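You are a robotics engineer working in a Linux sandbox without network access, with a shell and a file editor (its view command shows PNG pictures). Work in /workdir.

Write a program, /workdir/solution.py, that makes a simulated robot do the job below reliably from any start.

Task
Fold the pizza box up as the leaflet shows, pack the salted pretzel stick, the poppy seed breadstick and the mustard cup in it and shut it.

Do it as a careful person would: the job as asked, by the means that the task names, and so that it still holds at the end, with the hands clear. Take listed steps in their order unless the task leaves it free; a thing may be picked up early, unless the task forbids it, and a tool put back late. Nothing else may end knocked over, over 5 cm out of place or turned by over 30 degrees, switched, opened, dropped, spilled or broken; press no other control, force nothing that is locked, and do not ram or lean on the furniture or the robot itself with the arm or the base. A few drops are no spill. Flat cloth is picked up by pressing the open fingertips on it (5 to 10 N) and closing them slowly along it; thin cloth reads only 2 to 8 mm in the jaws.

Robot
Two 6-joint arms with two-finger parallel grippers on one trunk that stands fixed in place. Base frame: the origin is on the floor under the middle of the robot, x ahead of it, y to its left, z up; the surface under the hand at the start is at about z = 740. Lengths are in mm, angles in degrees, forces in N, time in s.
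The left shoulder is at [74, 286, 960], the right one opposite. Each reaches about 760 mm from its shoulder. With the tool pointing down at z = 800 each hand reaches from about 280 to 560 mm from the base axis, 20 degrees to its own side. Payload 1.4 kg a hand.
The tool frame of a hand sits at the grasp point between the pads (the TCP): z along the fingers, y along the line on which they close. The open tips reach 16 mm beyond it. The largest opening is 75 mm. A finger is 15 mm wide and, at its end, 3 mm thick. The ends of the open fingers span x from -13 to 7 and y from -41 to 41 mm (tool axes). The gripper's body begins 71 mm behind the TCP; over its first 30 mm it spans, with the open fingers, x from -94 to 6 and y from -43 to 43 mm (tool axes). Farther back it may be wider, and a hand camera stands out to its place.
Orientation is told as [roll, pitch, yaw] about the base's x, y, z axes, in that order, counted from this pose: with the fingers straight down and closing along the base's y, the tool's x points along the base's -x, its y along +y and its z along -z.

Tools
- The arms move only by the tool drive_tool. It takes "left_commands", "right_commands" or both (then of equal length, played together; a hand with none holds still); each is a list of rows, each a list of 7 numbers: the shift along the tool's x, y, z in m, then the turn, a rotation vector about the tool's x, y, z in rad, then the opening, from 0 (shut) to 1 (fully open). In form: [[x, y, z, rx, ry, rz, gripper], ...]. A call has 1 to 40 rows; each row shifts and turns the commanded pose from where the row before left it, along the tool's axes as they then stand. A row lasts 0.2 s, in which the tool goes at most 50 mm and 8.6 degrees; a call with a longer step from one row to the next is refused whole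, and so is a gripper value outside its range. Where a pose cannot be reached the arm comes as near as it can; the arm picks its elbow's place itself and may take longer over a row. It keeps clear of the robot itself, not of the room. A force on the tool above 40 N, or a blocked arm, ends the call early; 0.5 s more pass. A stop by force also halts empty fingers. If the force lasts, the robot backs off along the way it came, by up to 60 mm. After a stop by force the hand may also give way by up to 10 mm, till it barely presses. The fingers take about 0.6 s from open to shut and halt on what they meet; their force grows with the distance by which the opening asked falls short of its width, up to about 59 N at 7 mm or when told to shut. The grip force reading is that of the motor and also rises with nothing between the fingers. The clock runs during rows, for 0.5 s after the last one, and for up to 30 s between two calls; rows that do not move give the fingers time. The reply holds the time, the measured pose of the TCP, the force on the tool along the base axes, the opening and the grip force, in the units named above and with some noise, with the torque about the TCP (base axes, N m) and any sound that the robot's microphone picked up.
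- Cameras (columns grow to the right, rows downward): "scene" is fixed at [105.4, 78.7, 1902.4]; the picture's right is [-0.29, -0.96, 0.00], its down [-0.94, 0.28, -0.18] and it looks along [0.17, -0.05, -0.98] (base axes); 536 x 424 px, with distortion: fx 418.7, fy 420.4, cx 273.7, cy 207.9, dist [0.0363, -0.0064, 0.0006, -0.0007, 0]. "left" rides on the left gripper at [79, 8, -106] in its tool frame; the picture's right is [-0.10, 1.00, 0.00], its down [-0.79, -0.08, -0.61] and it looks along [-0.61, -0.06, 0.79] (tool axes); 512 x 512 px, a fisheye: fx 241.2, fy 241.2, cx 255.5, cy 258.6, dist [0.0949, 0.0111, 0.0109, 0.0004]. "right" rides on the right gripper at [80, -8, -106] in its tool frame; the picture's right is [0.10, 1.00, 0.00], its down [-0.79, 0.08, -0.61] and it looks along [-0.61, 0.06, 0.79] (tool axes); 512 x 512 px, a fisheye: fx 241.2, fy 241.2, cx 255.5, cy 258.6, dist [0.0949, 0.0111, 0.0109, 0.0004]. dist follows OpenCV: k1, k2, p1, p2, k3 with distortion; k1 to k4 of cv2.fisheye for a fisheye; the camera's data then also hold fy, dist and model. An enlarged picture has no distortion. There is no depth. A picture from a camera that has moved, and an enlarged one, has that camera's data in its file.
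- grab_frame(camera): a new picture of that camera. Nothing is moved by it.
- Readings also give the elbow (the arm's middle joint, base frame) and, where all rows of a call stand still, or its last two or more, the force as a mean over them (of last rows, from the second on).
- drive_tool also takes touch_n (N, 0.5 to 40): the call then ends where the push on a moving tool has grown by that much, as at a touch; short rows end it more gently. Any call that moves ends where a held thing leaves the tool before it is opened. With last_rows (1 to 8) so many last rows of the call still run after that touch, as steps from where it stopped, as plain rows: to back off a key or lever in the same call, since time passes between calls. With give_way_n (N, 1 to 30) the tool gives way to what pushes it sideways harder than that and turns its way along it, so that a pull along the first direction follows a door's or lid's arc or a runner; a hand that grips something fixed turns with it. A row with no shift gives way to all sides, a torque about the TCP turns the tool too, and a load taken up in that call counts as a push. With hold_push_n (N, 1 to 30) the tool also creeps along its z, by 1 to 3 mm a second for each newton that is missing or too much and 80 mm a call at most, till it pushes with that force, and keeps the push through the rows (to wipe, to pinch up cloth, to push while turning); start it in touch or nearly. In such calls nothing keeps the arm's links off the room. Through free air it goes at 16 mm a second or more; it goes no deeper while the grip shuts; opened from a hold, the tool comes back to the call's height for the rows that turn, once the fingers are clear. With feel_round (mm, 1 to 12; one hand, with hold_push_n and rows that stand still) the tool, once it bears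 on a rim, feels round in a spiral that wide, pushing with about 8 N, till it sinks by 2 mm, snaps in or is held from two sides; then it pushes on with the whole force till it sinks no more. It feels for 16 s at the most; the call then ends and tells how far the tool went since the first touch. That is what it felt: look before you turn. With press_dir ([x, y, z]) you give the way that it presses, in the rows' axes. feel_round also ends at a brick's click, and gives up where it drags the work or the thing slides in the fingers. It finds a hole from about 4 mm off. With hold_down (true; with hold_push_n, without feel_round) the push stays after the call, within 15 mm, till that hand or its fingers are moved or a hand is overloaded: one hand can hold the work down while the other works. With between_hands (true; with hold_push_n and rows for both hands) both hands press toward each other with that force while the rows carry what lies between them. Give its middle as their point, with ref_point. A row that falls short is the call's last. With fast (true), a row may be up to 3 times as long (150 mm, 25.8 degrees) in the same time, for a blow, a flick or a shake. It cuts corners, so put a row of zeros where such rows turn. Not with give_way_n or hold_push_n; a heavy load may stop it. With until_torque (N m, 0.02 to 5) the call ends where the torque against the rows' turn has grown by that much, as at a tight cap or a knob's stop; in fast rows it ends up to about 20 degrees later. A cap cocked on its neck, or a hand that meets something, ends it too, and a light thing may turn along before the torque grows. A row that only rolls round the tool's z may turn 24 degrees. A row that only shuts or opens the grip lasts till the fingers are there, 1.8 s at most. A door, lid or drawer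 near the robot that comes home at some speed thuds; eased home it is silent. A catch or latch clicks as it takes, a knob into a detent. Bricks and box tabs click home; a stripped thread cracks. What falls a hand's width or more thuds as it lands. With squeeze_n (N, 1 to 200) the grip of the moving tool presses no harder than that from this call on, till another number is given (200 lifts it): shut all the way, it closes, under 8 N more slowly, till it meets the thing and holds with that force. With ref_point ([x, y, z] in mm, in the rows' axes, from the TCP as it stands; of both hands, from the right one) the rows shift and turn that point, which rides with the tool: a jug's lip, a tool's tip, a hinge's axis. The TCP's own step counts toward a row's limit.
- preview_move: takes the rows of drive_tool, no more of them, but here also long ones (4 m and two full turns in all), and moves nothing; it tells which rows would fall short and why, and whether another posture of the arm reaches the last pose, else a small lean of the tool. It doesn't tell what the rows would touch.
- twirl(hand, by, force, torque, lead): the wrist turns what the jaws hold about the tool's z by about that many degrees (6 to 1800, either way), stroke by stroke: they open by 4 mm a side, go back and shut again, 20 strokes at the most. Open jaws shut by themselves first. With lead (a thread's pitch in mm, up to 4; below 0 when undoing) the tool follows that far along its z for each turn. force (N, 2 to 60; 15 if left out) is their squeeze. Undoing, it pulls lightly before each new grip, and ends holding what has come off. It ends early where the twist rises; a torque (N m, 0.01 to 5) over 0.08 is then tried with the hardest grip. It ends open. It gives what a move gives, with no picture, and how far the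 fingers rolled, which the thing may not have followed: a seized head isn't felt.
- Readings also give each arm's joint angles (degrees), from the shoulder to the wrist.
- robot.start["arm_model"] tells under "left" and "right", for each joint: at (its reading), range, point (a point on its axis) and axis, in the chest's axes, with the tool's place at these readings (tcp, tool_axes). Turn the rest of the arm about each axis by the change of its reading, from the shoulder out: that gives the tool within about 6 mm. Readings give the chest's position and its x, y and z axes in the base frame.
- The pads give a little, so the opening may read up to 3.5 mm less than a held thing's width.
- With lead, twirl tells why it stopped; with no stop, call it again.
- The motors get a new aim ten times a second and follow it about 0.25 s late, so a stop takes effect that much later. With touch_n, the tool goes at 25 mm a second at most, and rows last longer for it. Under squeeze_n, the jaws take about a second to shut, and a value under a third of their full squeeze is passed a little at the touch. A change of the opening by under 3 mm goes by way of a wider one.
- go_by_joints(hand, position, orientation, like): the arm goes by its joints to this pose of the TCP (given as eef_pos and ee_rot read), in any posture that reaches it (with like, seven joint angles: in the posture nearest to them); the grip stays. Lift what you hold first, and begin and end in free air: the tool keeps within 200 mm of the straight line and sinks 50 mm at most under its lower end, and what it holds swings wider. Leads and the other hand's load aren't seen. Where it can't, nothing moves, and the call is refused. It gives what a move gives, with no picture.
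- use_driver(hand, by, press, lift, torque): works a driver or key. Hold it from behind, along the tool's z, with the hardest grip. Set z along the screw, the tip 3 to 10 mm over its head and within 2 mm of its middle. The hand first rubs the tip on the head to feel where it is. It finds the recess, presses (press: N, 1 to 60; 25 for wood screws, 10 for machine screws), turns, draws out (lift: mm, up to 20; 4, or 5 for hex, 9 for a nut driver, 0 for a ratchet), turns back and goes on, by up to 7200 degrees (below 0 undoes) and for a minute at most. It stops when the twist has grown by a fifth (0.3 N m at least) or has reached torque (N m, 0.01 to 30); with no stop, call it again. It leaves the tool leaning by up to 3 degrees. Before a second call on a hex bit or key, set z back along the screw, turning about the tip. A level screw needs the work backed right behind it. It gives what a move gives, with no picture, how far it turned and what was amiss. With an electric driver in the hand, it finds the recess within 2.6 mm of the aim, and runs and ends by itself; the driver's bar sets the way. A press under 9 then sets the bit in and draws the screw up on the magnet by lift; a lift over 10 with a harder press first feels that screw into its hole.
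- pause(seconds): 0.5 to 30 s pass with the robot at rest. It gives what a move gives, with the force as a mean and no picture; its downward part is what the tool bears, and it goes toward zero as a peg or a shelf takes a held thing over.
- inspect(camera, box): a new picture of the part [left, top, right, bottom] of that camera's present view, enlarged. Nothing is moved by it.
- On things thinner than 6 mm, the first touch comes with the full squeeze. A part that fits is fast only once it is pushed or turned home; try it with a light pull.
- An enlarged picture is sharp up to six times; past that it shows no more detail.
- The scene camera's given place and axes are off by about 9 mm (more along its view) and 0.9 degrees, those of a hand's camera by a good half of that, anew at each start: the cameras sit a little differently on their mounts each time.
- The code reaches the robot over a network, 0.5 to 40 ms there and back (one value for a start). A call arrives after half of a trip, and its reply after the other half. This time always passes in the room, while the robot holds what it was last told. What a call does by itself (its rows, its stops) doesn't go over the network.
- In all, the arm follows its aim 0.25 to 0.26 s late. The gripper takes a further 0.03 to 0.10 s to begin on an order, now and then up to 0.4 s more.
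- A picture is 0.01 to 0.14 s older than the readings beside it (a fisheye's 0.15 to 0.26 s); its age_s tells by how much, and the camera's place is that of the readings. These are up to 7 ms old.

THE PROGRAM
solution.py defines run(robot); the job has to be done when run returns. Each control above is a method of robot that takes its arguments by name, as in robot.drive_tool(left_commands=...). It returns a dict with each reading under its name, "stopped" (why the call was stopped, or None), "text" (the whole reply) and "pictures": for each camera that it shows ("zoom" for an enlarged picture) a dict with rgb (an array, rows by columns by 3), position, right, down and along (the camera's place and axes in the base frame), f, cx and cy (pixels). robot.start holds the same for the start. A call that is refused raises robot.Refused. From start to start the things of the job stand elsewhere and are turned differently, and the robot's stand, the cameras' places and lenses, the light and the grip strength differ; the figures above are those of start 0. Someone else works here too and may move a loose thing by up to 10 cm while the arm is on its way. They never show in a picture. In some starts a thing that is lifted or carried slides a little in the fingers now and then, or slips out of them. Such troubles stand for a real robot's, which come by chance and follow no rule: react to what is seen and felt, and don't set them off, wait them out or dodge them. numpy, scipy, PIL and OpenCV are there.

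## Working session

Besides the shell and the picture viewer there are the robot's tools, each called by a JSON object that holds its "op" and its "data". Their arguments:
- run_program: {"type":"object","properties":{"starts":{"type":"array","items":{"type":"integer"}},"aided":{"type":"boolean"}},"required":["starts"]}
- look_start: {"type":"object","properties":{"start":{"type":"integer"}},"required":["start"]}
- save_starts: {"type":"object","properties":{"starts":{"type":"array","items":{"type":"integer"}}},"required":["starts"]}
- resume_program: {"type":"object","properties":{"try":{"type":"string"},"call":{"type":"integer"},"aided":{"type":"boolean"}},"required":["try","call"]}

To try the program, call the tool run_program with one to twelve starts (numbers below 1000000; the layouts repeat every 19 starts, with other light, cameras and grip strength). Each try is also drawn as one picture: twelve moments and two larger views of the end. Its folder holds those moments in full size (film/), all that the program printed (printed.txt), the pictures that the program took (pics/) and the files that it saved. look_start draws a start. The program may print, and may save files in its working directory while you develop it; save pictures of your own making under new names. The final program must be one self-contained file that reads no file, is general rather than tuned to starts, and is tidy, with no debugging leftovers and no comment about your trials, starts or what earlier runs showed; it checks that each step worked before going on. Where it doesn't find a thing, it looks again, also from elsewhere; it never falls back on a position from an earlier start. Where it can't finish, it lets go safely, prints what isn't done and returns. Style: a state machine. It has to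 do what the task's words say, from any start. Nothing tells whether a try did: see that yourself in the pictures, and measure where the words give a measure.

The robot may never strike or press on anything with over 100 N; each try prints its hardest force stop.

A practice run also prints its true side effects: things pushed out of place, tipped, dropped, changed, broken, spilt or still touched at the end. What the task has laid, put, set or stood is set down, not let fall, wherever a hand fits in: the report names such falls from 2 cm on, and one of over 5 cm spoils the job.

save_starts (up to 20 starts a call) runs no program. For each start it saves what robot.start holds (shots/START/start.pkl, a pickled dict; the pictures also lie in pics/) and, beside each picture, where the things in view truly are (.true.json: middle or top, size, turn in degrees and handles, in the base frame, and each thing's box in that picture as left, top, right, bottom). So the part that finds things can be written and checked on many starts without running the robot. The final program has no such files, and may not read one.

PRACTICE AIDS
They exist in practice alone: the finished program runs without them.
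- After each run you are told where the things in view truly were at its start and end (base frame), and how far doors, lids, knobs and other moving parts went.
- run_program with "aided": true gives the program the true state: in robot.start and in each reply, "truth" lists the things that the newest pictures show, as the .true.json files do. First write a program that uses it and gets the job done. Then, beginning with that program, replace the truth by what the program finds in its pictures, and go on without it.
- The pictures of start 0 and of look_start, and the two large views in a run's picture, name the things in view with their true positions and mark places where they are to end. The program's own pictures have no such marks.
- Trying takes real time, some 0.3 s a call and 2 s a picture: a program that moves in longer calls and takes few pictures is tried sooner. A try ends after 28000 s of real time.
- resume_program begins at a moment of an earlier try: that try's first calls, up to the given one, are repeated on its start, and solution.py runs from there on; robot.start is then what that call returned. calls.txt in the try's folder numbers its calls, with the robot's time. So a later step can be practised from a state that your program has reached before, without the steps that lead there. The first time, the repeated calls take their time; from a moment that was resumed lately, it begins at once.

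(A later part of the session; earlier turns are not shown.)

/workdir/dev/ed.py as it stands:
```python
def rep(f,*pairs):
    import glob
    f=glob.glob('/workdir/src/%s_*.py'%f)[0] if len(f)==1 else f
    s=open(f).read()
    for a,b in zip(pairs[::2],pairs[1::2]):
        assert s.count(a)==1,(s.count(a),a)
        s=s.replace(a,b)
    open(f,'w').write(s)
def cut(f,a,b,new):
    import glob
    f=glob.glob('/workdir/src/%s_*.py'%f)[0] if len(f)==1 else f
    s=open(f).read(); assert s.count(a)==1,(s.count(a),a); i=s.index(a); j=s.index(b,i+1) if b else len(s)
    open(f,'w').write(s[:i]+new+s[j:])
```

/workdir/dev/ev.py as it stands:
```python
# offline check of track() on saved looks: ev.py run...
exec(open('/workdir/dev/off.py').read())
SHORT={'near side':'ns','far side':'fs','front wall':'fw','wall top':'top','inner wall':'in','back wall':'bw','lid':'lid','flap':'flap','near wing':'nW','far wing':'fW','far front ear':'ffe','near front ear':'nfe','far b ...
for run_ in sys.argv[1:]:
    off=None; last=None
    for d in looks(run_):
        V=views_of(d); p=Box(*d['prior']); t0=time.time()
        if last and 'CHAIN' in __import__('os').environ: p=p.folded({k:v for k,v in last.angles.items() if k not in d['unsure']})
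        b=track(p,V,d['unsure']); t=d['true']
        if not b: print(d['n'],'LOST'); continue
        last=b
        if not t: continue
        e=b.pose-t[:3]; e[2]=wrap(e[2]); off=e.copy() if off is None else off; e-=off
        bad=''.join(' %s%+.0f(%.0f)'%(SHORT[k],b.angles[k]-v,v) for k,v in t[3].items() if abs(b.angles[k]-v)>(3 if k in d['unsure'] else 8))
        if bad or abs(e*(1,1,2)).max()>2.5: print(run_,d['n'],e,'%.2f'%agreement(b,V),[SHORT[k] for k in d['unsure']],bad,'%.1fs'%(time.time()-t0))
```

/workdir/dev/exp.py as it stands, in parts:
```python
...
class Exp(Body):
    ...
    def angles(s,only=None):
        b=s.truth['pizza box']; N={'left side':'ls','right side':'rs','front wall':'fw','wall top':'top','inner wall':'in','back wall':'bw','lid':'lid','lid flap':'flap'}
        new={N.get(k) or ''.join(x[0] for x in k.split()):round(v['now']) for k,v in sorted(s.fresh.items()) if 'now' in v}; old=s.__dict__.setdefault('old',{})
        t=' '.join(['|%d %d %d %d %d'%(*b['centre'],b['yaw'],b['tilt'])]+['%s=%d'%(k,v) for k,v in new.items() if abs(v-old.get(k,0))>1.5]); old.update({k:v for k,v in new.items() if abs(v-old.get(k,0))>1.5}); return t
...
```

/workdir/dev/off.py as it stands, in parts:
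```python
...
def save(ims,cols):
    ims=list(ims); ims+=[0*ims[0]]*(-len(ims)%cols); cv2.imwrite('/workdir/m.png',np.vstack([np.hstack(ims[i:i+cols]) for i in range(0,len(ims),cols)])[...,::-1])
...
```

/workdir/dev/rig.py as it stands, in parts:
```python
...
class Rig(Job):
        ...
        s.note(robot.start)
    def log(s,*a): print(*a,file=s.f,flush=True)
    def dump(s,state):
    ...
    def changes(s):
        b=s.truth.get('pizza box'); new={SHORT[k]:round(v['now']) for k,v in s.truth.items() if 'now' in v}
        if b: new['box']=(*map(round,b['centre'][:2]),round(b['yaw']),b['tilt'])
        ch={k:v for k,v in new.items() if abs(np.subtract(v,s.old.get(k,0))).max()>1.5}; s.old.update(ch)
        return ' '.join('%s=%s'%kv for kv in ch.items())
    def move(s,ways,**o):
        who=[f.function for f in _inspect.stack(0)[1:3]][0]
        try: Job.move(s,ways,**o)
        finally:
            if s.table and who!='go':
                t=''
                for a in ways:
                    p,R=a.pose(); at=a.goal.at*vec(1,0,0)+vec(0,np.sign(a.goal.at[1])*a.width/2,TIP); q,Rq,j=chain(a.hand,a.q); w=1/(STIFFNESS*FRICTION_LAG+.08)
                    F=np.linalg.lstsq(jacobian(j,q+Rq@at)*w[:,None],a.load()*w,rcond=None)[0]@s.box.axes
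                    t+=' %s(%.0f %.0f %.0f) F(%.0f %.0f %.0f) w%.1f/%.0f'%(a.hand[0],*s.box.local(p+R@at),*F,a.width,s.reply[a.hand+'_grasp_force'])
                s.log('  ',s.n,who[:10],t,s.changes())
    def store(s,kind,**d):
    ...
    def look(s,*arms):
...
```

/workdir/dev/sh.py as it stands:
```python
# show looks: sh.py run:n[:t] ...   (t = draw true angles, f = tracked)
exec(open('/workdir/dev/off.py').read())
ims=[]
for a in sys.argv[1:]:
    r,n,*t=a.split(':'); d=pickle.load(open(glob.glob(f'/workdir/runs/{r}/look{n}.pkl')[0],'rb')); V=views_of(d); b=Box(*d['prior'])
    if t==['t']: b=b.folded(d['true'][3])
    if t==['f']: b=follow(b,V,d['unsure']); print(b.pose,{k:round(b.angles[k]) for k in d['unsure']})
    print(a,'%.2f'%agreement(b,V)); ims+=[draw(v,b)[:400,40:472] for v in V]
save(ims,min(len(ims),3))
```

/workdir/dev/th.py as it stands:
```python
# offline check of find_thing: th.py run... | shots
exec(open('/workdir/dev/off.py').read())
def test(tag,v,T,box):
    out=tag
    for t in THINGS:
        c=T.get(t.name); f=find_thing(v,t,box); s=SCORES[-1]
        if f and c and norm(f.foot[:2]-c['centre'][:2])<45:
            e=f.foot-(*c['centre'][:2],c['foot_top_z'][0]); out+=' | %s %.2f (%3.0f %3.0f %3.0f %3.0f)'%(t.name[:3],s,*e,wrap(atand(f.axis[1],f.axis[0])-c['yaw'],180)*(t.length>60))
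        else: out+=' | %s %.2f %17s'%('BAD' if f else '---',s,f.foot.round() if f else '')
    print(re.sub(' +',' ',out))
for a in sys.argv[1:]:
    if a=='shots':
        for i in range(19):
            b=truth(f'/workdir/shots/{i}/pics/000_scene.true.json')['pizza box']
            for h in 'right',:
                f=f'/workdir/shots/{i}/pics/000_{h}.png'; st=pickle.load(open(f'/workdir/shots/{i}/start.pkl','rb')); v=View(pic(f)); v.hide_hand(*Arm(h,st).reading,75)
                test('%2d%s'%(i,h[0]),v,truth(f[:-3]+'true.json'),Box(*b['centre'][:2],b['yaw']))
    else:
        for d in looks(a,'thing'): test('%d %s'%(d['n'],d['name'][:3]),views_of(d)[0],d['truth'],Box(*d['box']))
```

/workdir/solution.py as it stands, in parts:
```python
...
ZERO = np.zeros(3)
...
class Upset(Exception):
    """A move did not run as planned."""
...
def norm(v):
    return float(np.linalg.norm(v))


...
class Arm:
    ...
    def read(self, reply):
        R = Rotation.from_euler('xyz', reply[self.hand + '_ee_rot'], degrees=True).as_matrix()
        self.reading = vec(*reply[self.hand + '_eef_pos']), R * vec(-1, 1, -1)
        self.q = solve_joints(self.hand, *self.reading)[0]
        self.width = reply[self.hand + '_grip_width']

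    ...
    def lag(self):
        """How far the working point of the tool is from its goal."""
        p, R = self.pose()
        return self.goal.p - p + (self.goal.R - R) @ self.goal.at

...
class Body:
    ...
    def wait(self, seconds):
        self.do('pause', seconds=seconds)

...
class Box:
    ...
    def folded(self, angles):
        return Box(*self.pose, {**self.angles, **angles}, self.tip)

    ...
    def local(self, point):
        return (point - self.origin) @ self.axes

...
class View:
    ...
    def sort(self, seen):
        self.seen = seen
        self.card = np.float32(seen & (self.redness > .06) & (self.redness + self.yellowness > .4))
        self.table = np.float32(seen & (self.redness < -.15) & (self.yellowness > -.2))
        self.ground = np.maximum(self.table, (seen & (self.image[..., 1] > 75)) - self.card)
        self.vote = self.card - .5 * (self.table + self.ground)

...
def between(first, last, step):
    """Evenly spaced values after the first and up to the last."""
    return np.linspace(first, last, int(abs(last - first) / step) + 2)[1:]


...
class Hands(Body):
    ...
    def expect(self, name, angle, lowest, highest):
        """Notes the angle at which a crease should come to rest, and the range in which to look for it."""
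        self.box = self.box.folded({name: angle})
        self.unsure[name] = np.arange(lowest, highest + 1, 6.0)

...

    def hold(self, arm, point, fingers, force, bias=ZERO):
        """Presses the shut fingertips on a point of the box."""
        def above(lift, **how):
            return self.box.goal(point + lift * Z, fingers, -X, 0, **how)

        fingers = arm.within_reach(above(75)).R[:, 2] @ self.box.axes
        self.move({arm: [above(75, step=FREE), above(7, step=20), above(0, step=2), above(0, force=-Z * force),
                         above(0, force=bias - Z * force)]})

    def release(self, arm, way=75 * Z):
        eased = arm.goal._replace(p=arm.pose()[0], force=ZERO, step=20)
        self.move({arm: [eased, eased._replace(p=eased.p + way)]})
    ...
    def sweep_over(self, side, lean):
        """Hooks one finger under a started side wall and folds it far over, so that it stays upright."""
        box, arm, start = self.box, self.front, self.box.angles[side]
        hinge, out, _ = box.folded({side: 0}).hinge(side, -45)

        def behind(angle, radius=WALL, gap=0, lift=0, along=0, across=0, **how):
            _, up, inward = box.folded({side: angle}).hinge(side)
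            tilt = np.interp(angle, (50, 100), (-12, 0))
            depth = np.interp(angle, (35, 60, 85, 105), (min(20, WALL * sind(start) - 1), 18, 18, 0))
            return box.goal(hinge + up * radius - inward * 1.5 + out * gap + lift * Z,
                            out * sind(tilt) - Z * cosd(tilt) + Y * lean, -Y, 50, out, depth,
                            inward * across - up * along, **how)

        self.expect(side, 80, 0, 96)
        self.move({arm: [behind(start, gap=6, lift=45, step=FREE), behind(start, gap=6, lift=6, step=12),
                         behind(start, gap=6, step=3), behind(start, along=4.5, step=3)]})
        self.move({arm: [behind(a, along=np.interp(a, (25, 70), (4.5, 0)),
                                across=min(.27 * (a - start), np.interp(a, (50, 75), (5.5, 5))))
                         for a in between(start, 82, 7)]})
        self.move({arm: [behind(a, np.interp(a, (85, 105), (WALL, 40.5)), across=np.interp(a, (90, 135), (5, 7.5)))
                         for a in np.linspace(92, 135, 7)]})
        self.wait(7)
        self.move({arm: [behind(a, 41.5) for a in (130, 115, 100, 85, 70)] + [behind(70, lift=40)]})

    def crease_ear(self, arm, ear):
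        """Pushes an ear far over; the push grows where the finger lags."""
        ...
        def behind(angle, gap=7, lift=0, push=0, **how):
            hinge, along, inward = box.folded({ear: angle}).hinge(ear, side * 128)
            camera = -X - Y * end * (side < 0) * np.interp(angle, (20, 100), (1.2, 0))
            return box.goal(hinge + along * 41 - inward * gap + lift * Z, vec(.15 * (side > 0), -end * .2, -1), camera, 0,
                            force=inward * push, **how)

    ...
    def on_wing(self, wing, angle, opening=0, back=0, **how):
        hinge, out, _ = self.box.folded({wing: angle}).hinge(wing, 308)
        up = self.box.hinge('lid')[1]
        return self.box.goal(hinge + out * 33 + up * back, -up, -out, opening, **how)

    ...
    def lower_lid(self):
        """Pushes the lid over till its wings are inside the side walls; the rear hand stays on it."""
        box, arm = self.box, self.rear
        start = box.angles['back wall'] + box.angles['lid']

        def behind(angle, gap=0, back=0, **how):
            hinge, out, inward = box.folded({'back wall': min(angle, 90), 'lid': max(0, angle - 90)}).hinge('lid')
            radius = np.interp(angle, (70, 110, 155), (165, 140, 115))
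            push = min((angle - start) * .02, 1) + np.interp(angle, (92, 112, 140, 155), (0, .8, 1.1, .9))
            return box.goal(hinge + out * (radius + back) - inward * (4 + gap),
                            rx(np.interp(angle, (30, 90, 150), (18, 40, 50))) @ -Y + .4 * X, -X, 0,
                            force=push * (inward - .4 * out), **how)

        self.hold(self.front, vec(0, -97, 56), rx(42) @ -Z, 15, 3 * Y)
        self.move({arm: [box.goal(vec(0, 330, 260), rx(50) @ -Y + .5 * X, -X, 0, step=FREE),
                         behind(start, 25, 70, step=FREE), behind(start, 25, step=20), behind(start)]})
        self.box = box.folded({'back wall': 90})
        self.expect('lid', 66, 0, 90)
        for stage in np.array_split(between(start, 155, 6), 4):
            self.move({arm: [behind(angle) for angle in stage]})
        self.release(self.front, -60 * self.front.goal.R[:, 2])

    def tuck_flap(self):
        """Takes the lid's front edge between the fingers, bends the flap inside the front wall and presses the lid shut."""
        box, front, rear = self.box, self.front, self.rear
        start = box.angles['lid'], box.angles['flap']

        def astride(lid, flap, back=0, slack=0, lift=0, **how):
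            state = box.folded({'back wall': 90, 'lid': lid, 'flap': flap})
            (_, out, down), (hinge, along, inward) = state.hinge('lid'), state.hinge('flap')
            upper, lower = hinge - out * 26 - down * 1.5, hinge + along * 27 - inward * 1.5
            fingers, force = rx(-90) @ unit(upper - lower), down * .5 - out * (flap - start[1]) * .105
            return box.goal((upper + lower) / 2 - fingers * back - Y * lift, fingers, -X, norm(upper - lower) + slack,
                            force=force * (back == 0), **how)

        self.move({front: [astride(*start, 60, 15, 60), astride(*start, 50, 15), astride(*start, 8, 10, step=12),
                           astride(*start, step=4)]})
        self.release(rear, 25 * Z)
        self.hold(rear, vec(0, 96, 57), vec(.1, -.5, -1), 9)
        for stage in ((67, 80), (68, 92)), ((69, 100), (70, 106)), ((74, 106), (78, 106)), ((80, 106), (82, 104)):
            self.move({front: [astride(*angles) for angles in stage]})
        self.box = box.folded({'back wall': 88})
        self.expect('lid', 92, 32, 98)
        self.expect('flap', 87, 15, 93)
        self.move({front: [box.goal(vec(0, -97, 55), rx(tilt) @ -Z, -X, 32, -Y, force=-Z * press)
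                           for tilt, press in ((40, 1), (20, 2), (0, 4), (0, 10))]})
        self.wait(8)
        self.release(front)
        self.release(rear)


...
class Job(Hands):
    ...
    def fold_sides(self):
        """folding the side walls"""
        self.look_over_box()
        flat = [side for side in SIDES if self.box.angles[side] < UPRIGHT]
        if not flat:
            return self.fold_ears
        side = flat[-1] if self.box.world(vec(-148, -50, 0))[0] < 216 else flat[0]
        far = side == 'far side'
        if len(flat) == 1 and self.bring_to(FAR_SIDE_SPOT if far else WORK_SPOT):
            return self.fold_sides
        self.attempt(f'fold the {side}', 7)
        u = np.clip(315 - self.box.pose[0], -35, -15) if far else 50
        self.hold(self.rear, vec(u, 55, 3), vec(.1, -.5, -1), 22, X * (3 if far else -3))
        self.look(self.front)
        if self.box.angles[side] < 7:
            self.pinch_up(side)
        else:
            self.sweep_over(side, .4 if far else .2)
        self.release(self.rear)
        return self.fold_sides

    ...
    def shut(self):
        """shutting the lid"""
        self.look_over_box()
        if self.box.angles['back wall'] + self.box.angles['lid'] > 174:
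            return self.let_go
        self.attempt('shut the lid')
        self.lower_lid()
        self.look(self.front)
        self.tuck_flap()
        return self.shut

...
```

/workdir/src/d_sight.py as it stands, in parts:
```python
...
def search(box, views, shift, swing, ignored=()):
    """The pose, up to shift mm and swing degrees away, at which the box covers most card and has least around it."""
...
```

View /workdir/m.png

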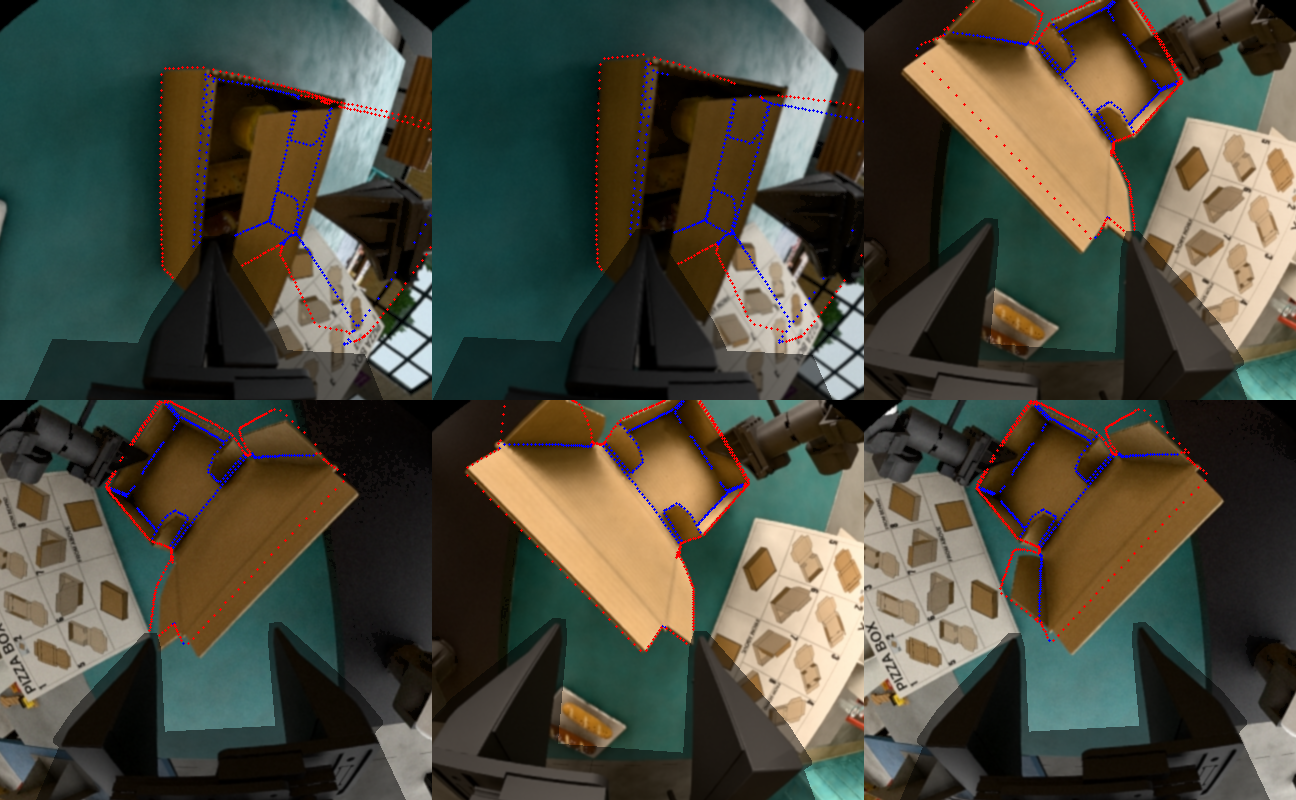

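```bash
cd /workdir && python3 - <<'E'
exec(open('/workdir/dev/ed.py').read())
rep('d',"self.vote = self.card - .5","self.vote = self.card * np.clip(self.image[..., 0] / 25 - 1.4, 0, 1) - .5")
rep('g',"""        self.wait(7)
        self.move({arm: [self.on_wing(wing, angle) for angle in (135""","""        self.wait(7)
        if arm.width > 1 and norm(arm.lag()) < 12:
            del self.unsure[wing]
        self.move({arm: [self.on_wing(wing, angle) for angle in (135""",
"""                         above(0, force=bias - Z * force)]})
""","""                         above(0, force=bias - Z * force)]})
        if abs(arm.lag()[2]) > slack:
            raise Upset(f'the {arm.hand} hand did not land where it should')
""","def hold(self, arm, point, fingers, force, bias=ZERO):","def hold(self, arm, point, fingers, force, bias=ZERO, slack=10):",
"""            hinge, out, inward = box.folded({'back wall': min(angle, 90), 'lid': max(0, angle - 90)}).hinge('lid')
""","""            wall = np.interp(angle, (start, 90 + np.clip(1.8 * box.angles['lid'], 0, 65)), (box.angles['back wall'], 90))
            hinge, out, inward = box.folded({'back wall': wall, 'lid': angle - wall}).hinge('lid')
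""","start = box.angles['back wall'] + box.angles['lid']","start = min(145, box.angles['back wall'] + box.angles['lid'])",
"15, 3 * Y)","15, 3 * Y, slack=5)",
"""        self.box = box.folded({'back wall': 90})
        self.expect('lid', 66, 0, 90)
        for stage in np.array_split(between(start, 155, 6), 4):
            self.move({arm: [behind(angle) for angle in stage]})
""","""        self.expect('back wall', 90, 24, 90)
        self.expect('lid', 66, 0, 90)
        for stage in np.array_split(between(start, 155, 6), (180 - start) // 25):
            self.move({arm: [behind(angle) for angle in stage]})
            if norm(arm.lag()) > 25:
                raise Upset('the lid does not follow')
""",
"""        self.box = box.folded({'back wall': 88})
""","""        self.expect('back wall', 88, 76, 88)
""")
rep('h',"        self.look(self.front)\n        self.tuck_flap()","        self.tuck_flap()")
rep('dev/rig.py',"t+=' %s(%.0f %.0f %.0f) F(%.0f %.0f %.0f) w%.1f/%.0f'%(a.hand[0],*s.box.local(p+R@at),*F,a.width,s.reply[a.hand+'_grasp_force'])",
"t+=' %s(%.0f %.0f %.0f) L(%.0f %.0f %.0f) F(%.0f %.0f %.0f) w%.1f'%(a.hand[0],*s.box.local(p+R@at),*(a.lag()@s.box.axes),*F,a.width)",
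"s.log('  ',s.n,who[:10],t,s.changes())","s.log('',s.n,who[:8]+t.replace('-0','0'),s.changes())\n            elif s.table and max(norm(a.lag()) for a in ways)>2.5: s.log(' golag',s.n,[a.lag() for a in ways])",
"print(*a,file=s.f,flush=True)","print(re.sub(' +',' ',' '.join(map(str,a))).replace('[ ','['),file=s.f,flush=True)")
E
CHAIN=1 python3 dev/ev.py 081_start17 081_start12 | sed -E 's/ +/ /g' | cut -c1-110; grep "== shut" runs/081_start12/log.txt | head -1; cat > mk.sh <<'E'
# usage: sh mk.sh "TRUTH=1;STOP='pack'" [rundir call]
(cat src/*.py; echo; echo "TRUTH=0; STOP=None; SCENE=0; STATE=None; $1"; [ -n "$2" ] && echo "STATE='$(cat runs/$2/s$3.hex)'"; cat dev/rig.py) > solution.py; python3 -m py_compile solution.py
E
sh mk.sh "SCENE=1" 081_start12 579
```

```text
081_start17 280 [ 0.8 -0.1 -0. ] 0.96 ['ffe', 'nfe'] ffe-3(83) 1.1s
081_start17 332 [ 1.9 -0.7 0.2] 0.95 ['fw', 'top'] fw-4(39) 0.8s
081_start17 412 [ -1. -33.6 0.3] 0.50 [] nfe-13(90) in-93(93) top-38(86) fw-55(89) ffe-10(90) 0.3s
081_start17 437 [ 2.9 1.8 -0.1] 0.71 ['bw'] nfe-13(90) in-94(94) top-38(86) fw-55(90) ffe-10(90) 0.3s
081_start17 443 [3.3 1.5 0.3] 0.71 ['bw'] nfe-13(90) in-94(94) top-38(86) fw-55(90) ffe-10(90) 0.3s
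081_start17 460 [1.4 2.1 0.6] 0.67 ['nW', 'bw'] nfe-13(90) flap+9(-9) in-94(94) top-38(86) fw-55(90) ffe-10(90
081_start17 475 [ 0.4 0.4 -0.1] 0.73 ['nW', 'bw'] nfe-13(90) in-94(94) top-38(86) fw-55(90) ffe-10(90) 0.8s
081_start17 491 [1.4 1.3 0. ] 0.73 ['bw'] nfe-13(90) in-94(94) top-38(86) fw-55(90) ffe-10(90) 0.3s
081_start12 312 [-0.1 -0.7 0.1] 0.95 ['fw', 'top'] top+4(49) fw-3(41) 0.8s
081_start12 381 [-0.3 0.1 -0.1] 0.71 [] nfe-9(90) in-89(89) top-37(90) fw-52(89) 0.3s
081_start12 406 [ 1.5 -3.1 0.3] 0.78 ['bw'] nfe-9(90) in-91(91) top-36(90) fw-52(90) 0.2s
081_start12 412 [ 2.9 -2.3 -0.1] 0.78 ['bw'] nfe-9(90) in-91(91) top-36(90) fw-52(90) 0.1s
081_start12 429 [ 0.8 -2.1 0.1] 0.82 ['nW', 'bw'] nfe-9(90) in-91(91) top-36(90) fw-52(90) 0.4s
081_start12 444 [ 1.6 -1.6 0.2] 0.79 ['fW', 'bw'] nfe-9(90) in-91(91) top-36(90) fw-52(90) flap+10(-10) 0.4s
081_start12 452 [-3.8 -3.4 -0.4] 0.78 ['bw'] nfe-9(90) in-91(91) top-36(90) fw-53(90) flap+10(-10) 0.2s
081_start12 467 [-1. -0.9 0. ] 0.75 ['flap', 'bw'] nfe-9(90) in-91(91) top-36(90) fw-53(90) 0.4s
081_start12 476 [-2.6 -1.4 -0.2] 0.69 [] nfe-9(90) in-91(91) top-35(88) fw-52(89) 0.3s
081_start12 500 [-1. 43.7 0.2] 0.48 [] nfe-9(90) in-91(91) top-35(88) fw-52(89) 0.1s
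081_start12 512 [-4.5 -2.2 -0.1] 0.68 [] nfe-9(90) in-91(91) top-35(88) fw-52(89) 0.2s
081_start12 536 [-2.4 43.3 0.4] 0.54 [] nfe-9(90) in-91(91) top-35(88) fw-52(89) 0.1s
081_start12 548 [-5.3 -2.3 -0.1] 0.66 [] nfe-9(90) in-91(91) top-35(88) fw-52(89) 0.2s
081_start12 572 [-1.9 -0.8 0. ] 0.48 [] in-91(91) top-35(88) fw-52(89) fs-8(89) 0.1s
081_start12 584 [-4.7 -0.3 0. ] 0.69 [] nfe-9(90) in-91(91) top-35(88) fw-52(89) 0.2s
600 LOST
620 LOST
638 LOST
656 LOST
674 LOST
692 LOST
== shut 579 t=702
```

{"op": "resume_program", "data": {"try": "081_start12", "call": 579, "aided": true}}

```text
start 12: the program ran to its end; ended at 761 s after 51 calls; force stops 0; side effects: none; picture: runs/082_start12/film.png
truly, at the start (base frame, mm): pizza box middle [417.0, -61.0, 741.0], turned 6.0 degrees; salted pretzel stick middle [316.0, -386.0, 766.0], turned 55.0 degrees; pizza box inside top [417.0, -59.0, 743.0], turned 6.0 degrees; poppy seed breadstick middle [372.0, -429.0, 766.0], turned 50.0 degrees; mustard cup middle [230.0, 421.0, 755.0], turned 170.0 degrees; pizza box left front ear middle [309.0, -200.0, 741.0], turned to -0.0 degrees (shut 90.0, open 0.0); pizza box inner wall middle [436.0, -245.0, 741.0], turned to 0.0 degrees (shut 90.0, open 0.0); pizza box wall top middle [433.0, -217.0, 741.0], turned to -0.0 degrees (shut 90.0, open 0.0); pizza box front wall middle [430.0, -188.0, 741.0], turned to -0.0 degrees (shut 90.0, open 0.0); white serving board middle [344.0, -408.0, 746.0], turned -37.0 degrees; pizza box lid flap middle [381.0, 304.0, 741.0], turned to 0.0 degrees (shut 90.0, open 0.0); pizza box left side middle [296.0, -73.0, 741.0], turned to 0.0 degrees (shut 90.0, open 0.0); pizza box left lid wing middle [281.0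, 179.0, 741.0], turned to 0.0 degrees (shut 90.0, open 0.0); pizza box right front ear middle [551.0, -176.0, 741.0], turned to -0.0 degrees (shut 90.0, open 0.0); pizza box lid middle [393.0, 187.0, 741.0], turned to 0.0 degrees (shut 90.0, open 0.0); pizza box left back ear middle [283.0, 53.0, 741.0], turned to 0.0 degrees (shut 90.0, open 0.0)
truly, at the end (base frame, mm): pizza box middle [388.0, -61.0, 741.0], turned -4.0 degrees; pizza box inside top [388.0, -60.0, 743.0], turned -4.0 degrees; white serving board middle [344.0, -408.0, 746.0], turned -37.0 degrees; pizza box wall top middle [381.0, -160.0, 793.0], turned to 88.8 degrees (shut 90.0, open 0.0); pizza box front wall middle [380.0, -163.0, 767.0], turned to 89.4 degrees (shut 90.0, open 0.0); pizza box inner wall middle [381.0, -156.0, 768.0], turned to 90.4 degrees (shut 90.0, open 0.0); pizza box lid flap middle [381.0, -151.0, 772.0], turned to 87.3 degrees (shut 90.0, open 0.0)
truly, parts that move: pizza box left front ear turns from 90 (shut) to 0 (open) degrees: -0 at the start, -3.4 to 142.1 on the way, 89.6 at the end; pizza box inner wall turns from 90 (shut) to 0 (open) degrees: 0 at the start, 0 to 110.7 on the way, 90.4 at the end; pizza box wall top turns from 90 (shut) to 0 (open) degrees: -0 at the start, -0 to 97.2 on the way, 88.8 at the end; pizza box front wall turns from 90 (shut) to 0 (open) degrees: -0 at the start, -0 to 93.1 on the way, 89.4 at the end; pizza box lid flap turns from 90 (shut) to 0 (open) degrees: 0 at the start, -22.3 to 119 on the way, 87.3 at the end; pizza box left side turns from 90 (shut) to 0 (open) degrees: 0 at the start, 0 to 136.2 on the way, 89.3 at the end; pizza box left lid wing turns from 90 (shut) to 0 (open) degrees: 0 at the start, 0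 to 150.3 on the way, 88.2 at the end; pizza box right front ear turns from 90 (shut) to 0 (open) degrees: -0 at the start, -7 to 151.3 on the way, 89.6 at the end
dict_values([2]) t 761 cpu 3 clicks 2
```

```bash
cd /workdir; cut -c1-150 $(ls -d runs/082*)/log.txt | head -60
```

```text
== shut 579 t=702
 golag 581 [array([0.5, -2.7, 1.1]), array([2.5, 2.3, -4.1])]
 look 584 [385.1 -55.2 -3.7] ERR [-3.6 7.8 1.2] | nfe=90 in=91 top=88 fw=89 flap=70 ns=89 nW=89 ffe=90 nbe=91 bw=30 fbe=93 fs=89 fW=89 box=(389, -63, 
 586 hold r(-2 -93 57) L(2 -4 -1) F(0 2 -15) w0.0 
 588 lower_li l(-3 290 103) L(3 4 -2) F(-2 2 0) w0.0 
 590 lower_li l(-3 235 170) L(3 4 -2) F(-1 2 1) w0.0 bw=51
 592 lower_li l(-1 159 209) L(1 4 -3) F(-1 1 1) w0.0 lid=5 bw=71
 594 lower_li l(-2 83 201) L(2 4 -1) F(-1 1 0) w0.0 lid=8 bw=90
 596 lower_li l(-3 32 171) L(3 5 -1) F(-1 2 1) w0.0 lid=31
 598 lower_li l(-4 8 136) L(4 4 3) F(-1 3 1) w0.0 lid=48
 600 lower_li l(-4 -2 101) L(4 1 4) F(0 2 0) w0.0 lid=66
 602 release r(1 -132 101) L(-2 -1 0) F(0 0 0) w0.0 
 604 tuck_fla r(0 -74 115) L(0 2 2) F(0 0 0) w44.5 
 606 release l(-4 -6 130) L(0 3 -4) F(0 1 0) w0.0 
 608 hold l(-2 95 58) L(2 1 -1) F(0 1 -8) w0.0 
 610 tuck_fla r(0 -71 106) L(0 1 2) F(0 2 -1) w39.3 flap=88 lid=72 bw=87
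 612 tuck_fla r(0 -67 100) L(0 -2 2) F(0 3 -1) w33.6 flap=106 lid=75 nbe=89 fbe=89
 614 tuck_fla r(0 -72 76) L(0 -3 1) F(0 2 0) w33.6 lid=82
 616 tuck_fla r(0 -73 65) L(0 -3 0) F(0 2 0) w35.0 lid=85 box=(388, -61, -5, 0)
 618 tuck_fla r(2 -95 55) L(-2 -2 0) F(0 0 -10) w31.7 flap=87 lid=92
 621 release r(3 -95 129) L(-2 0 1) F(0 0 0) w31.7 
 623 release l(-2 95 134) L(-1 2 -3) F(0 0 0) w0.0 
== shut 623 t=752
 golag 625 [array([-0.7, 0.3, 2.8]), array([0.4, 2.7, -9.1])]
 look 628 [384.7 -55.2 -3.6] bw=88 lid=92 flap=93 ERR [-3.5 6.2 0.7] flap+6 | 
 golag 630 [array([4.5, 6.6, -3.2]), array([0.4, -1.2, -1.2])]
```

```bash
cd /workdir; ls runs/082_start12/film runs/082_start12/pics; python3 dev/sh.py 082_start12:628:f; cp m.png /tmp/a.png; python3 - <<'E'
from PIL import Image
import glob
a=Image.open('/tmp/a.png'); b=Image.open('/workdir/runs/082_start12/film.png'); print(b.size)
b=b.crop((0,int(b.height*.6),b.width,b.height)); b=b.resize((864,int(b.height*864/b.width)))
W=Image.new('RGB',(864,400+b.height)); W.paste(a,(0,0)); W.paste(b,(0,400)); W.save('/workdir/m.png')
E
```

```text
runs/082_start12/film:
00_0s.png
01_34s.png
02_59s.png
03_99s.png
04_136s.png
05_195s.png
06_259s.png
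07_360s.png
08_446s.png
09_618s.png
10_705s.png
11_761s.png

runs/082_start12/pics:
628_left.json
628_left.png
631_right.json
631_right.png
632_left.json
632_left.png
633_scene.json
633_scene.png
676_right.json
676_right.png
677_left.json
677_left.png
678_scene.json
678_scene.png
[384.7 -55.2  -3.6] {'back wall': 88, 'lid': 92, 'flap': 93}
082_start12:628:f 0.72
(1280, 1000)
```

View /workdir/m.png

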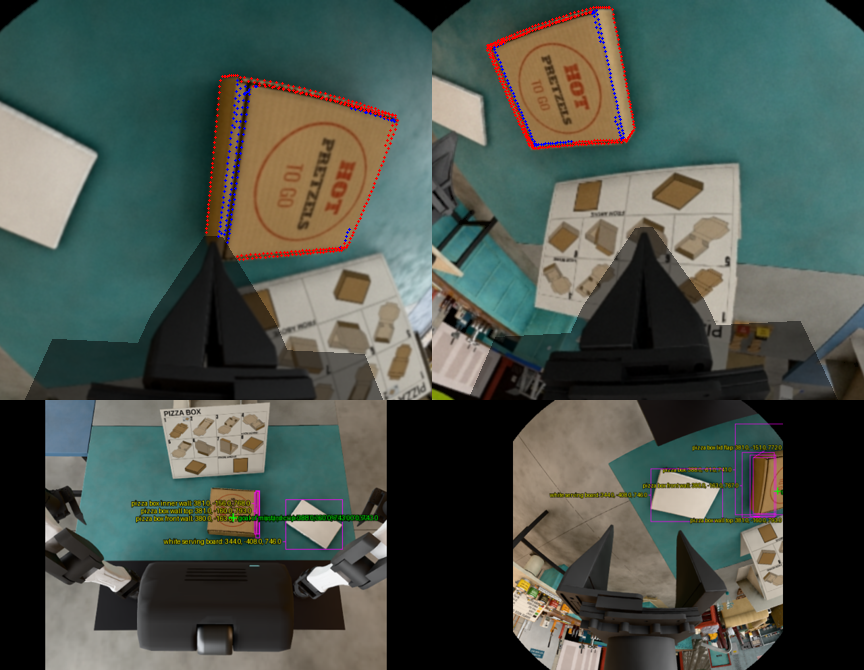

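```bash
cd /workdir && cat > dev/sum.py <<'E'
# summary of logs: sum.py runprefix
import sys,re,glob,numpy as np
for d in sorted(glob.glob(f'/workdir/runs/{sys.argv[1]}*')):
    L=open(d+'/log.txt').read().split('\n'); out=[]; E=[]; ang={}; st=''
    for l in L:
        m=re.search(r'look (\d+) .*ERR \[(.*?)\]',l)
        if m: E.append(list(map(float,m[2].split())))
    off=np.median(E,0) if E else 0
    for l in L:
        tail=l.split('|')[-1] if 'look' in l else l
        ang.update(re.findall(r'(\w+)=(-?\d+)',tail))
        if l.startswith('=='): st=l.split()[1].replace('fold_','')[:5]; out.append(st if not out or st not in out else '+')
        elif l.startswith('UPSET'): out.append('<%s>'%l[6:70])
        elif '!!' in l and 'click' not in l: out.append('<%s>'%l[4:90])
        elif 'click' in l: out.append('c'*l.count('click'))
        elif l.startswith(' thing'):
            if ' None ' in l or float(re.search(r' (\d\.\d\d) ',l)[1])<.7: out.append('(%s)'%l[1:32])
        elif 'ERR' in l:
            m=re.search(r'look (\d+) \[.*?\](.*)ERR \[(.*?)\](.*)\|',l); e=np.array(list(map(float,m[3].split())))-off
            bad=[k+v for k,v in re.findall(r'(\w+)([+-]\d+)',m[4]) if k+'=' in m[2] and abs(int(v))>6]
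            if bad or abs(e*(1,1,2.5)).max()>3.5: out.append('(%s %s %s)'%(m[1],e.round().astype(int),' '.join(bad)))
    print(d.split('/')[-1],re.sub(' +',' ',' '.join(out)).replace(' +','+'),'END',*('%s=%s'%(k,ang.get(k)) for k in('top','in','bw','lid','flap','nW','fW')))
E
python3 dev/sum.py 082; sh mk.sh "SCENE=1"
```

```text
082_start12 shut+ END top=88 in=91 bw=87 lid=92 flap=87 nW=89 fW=89
```

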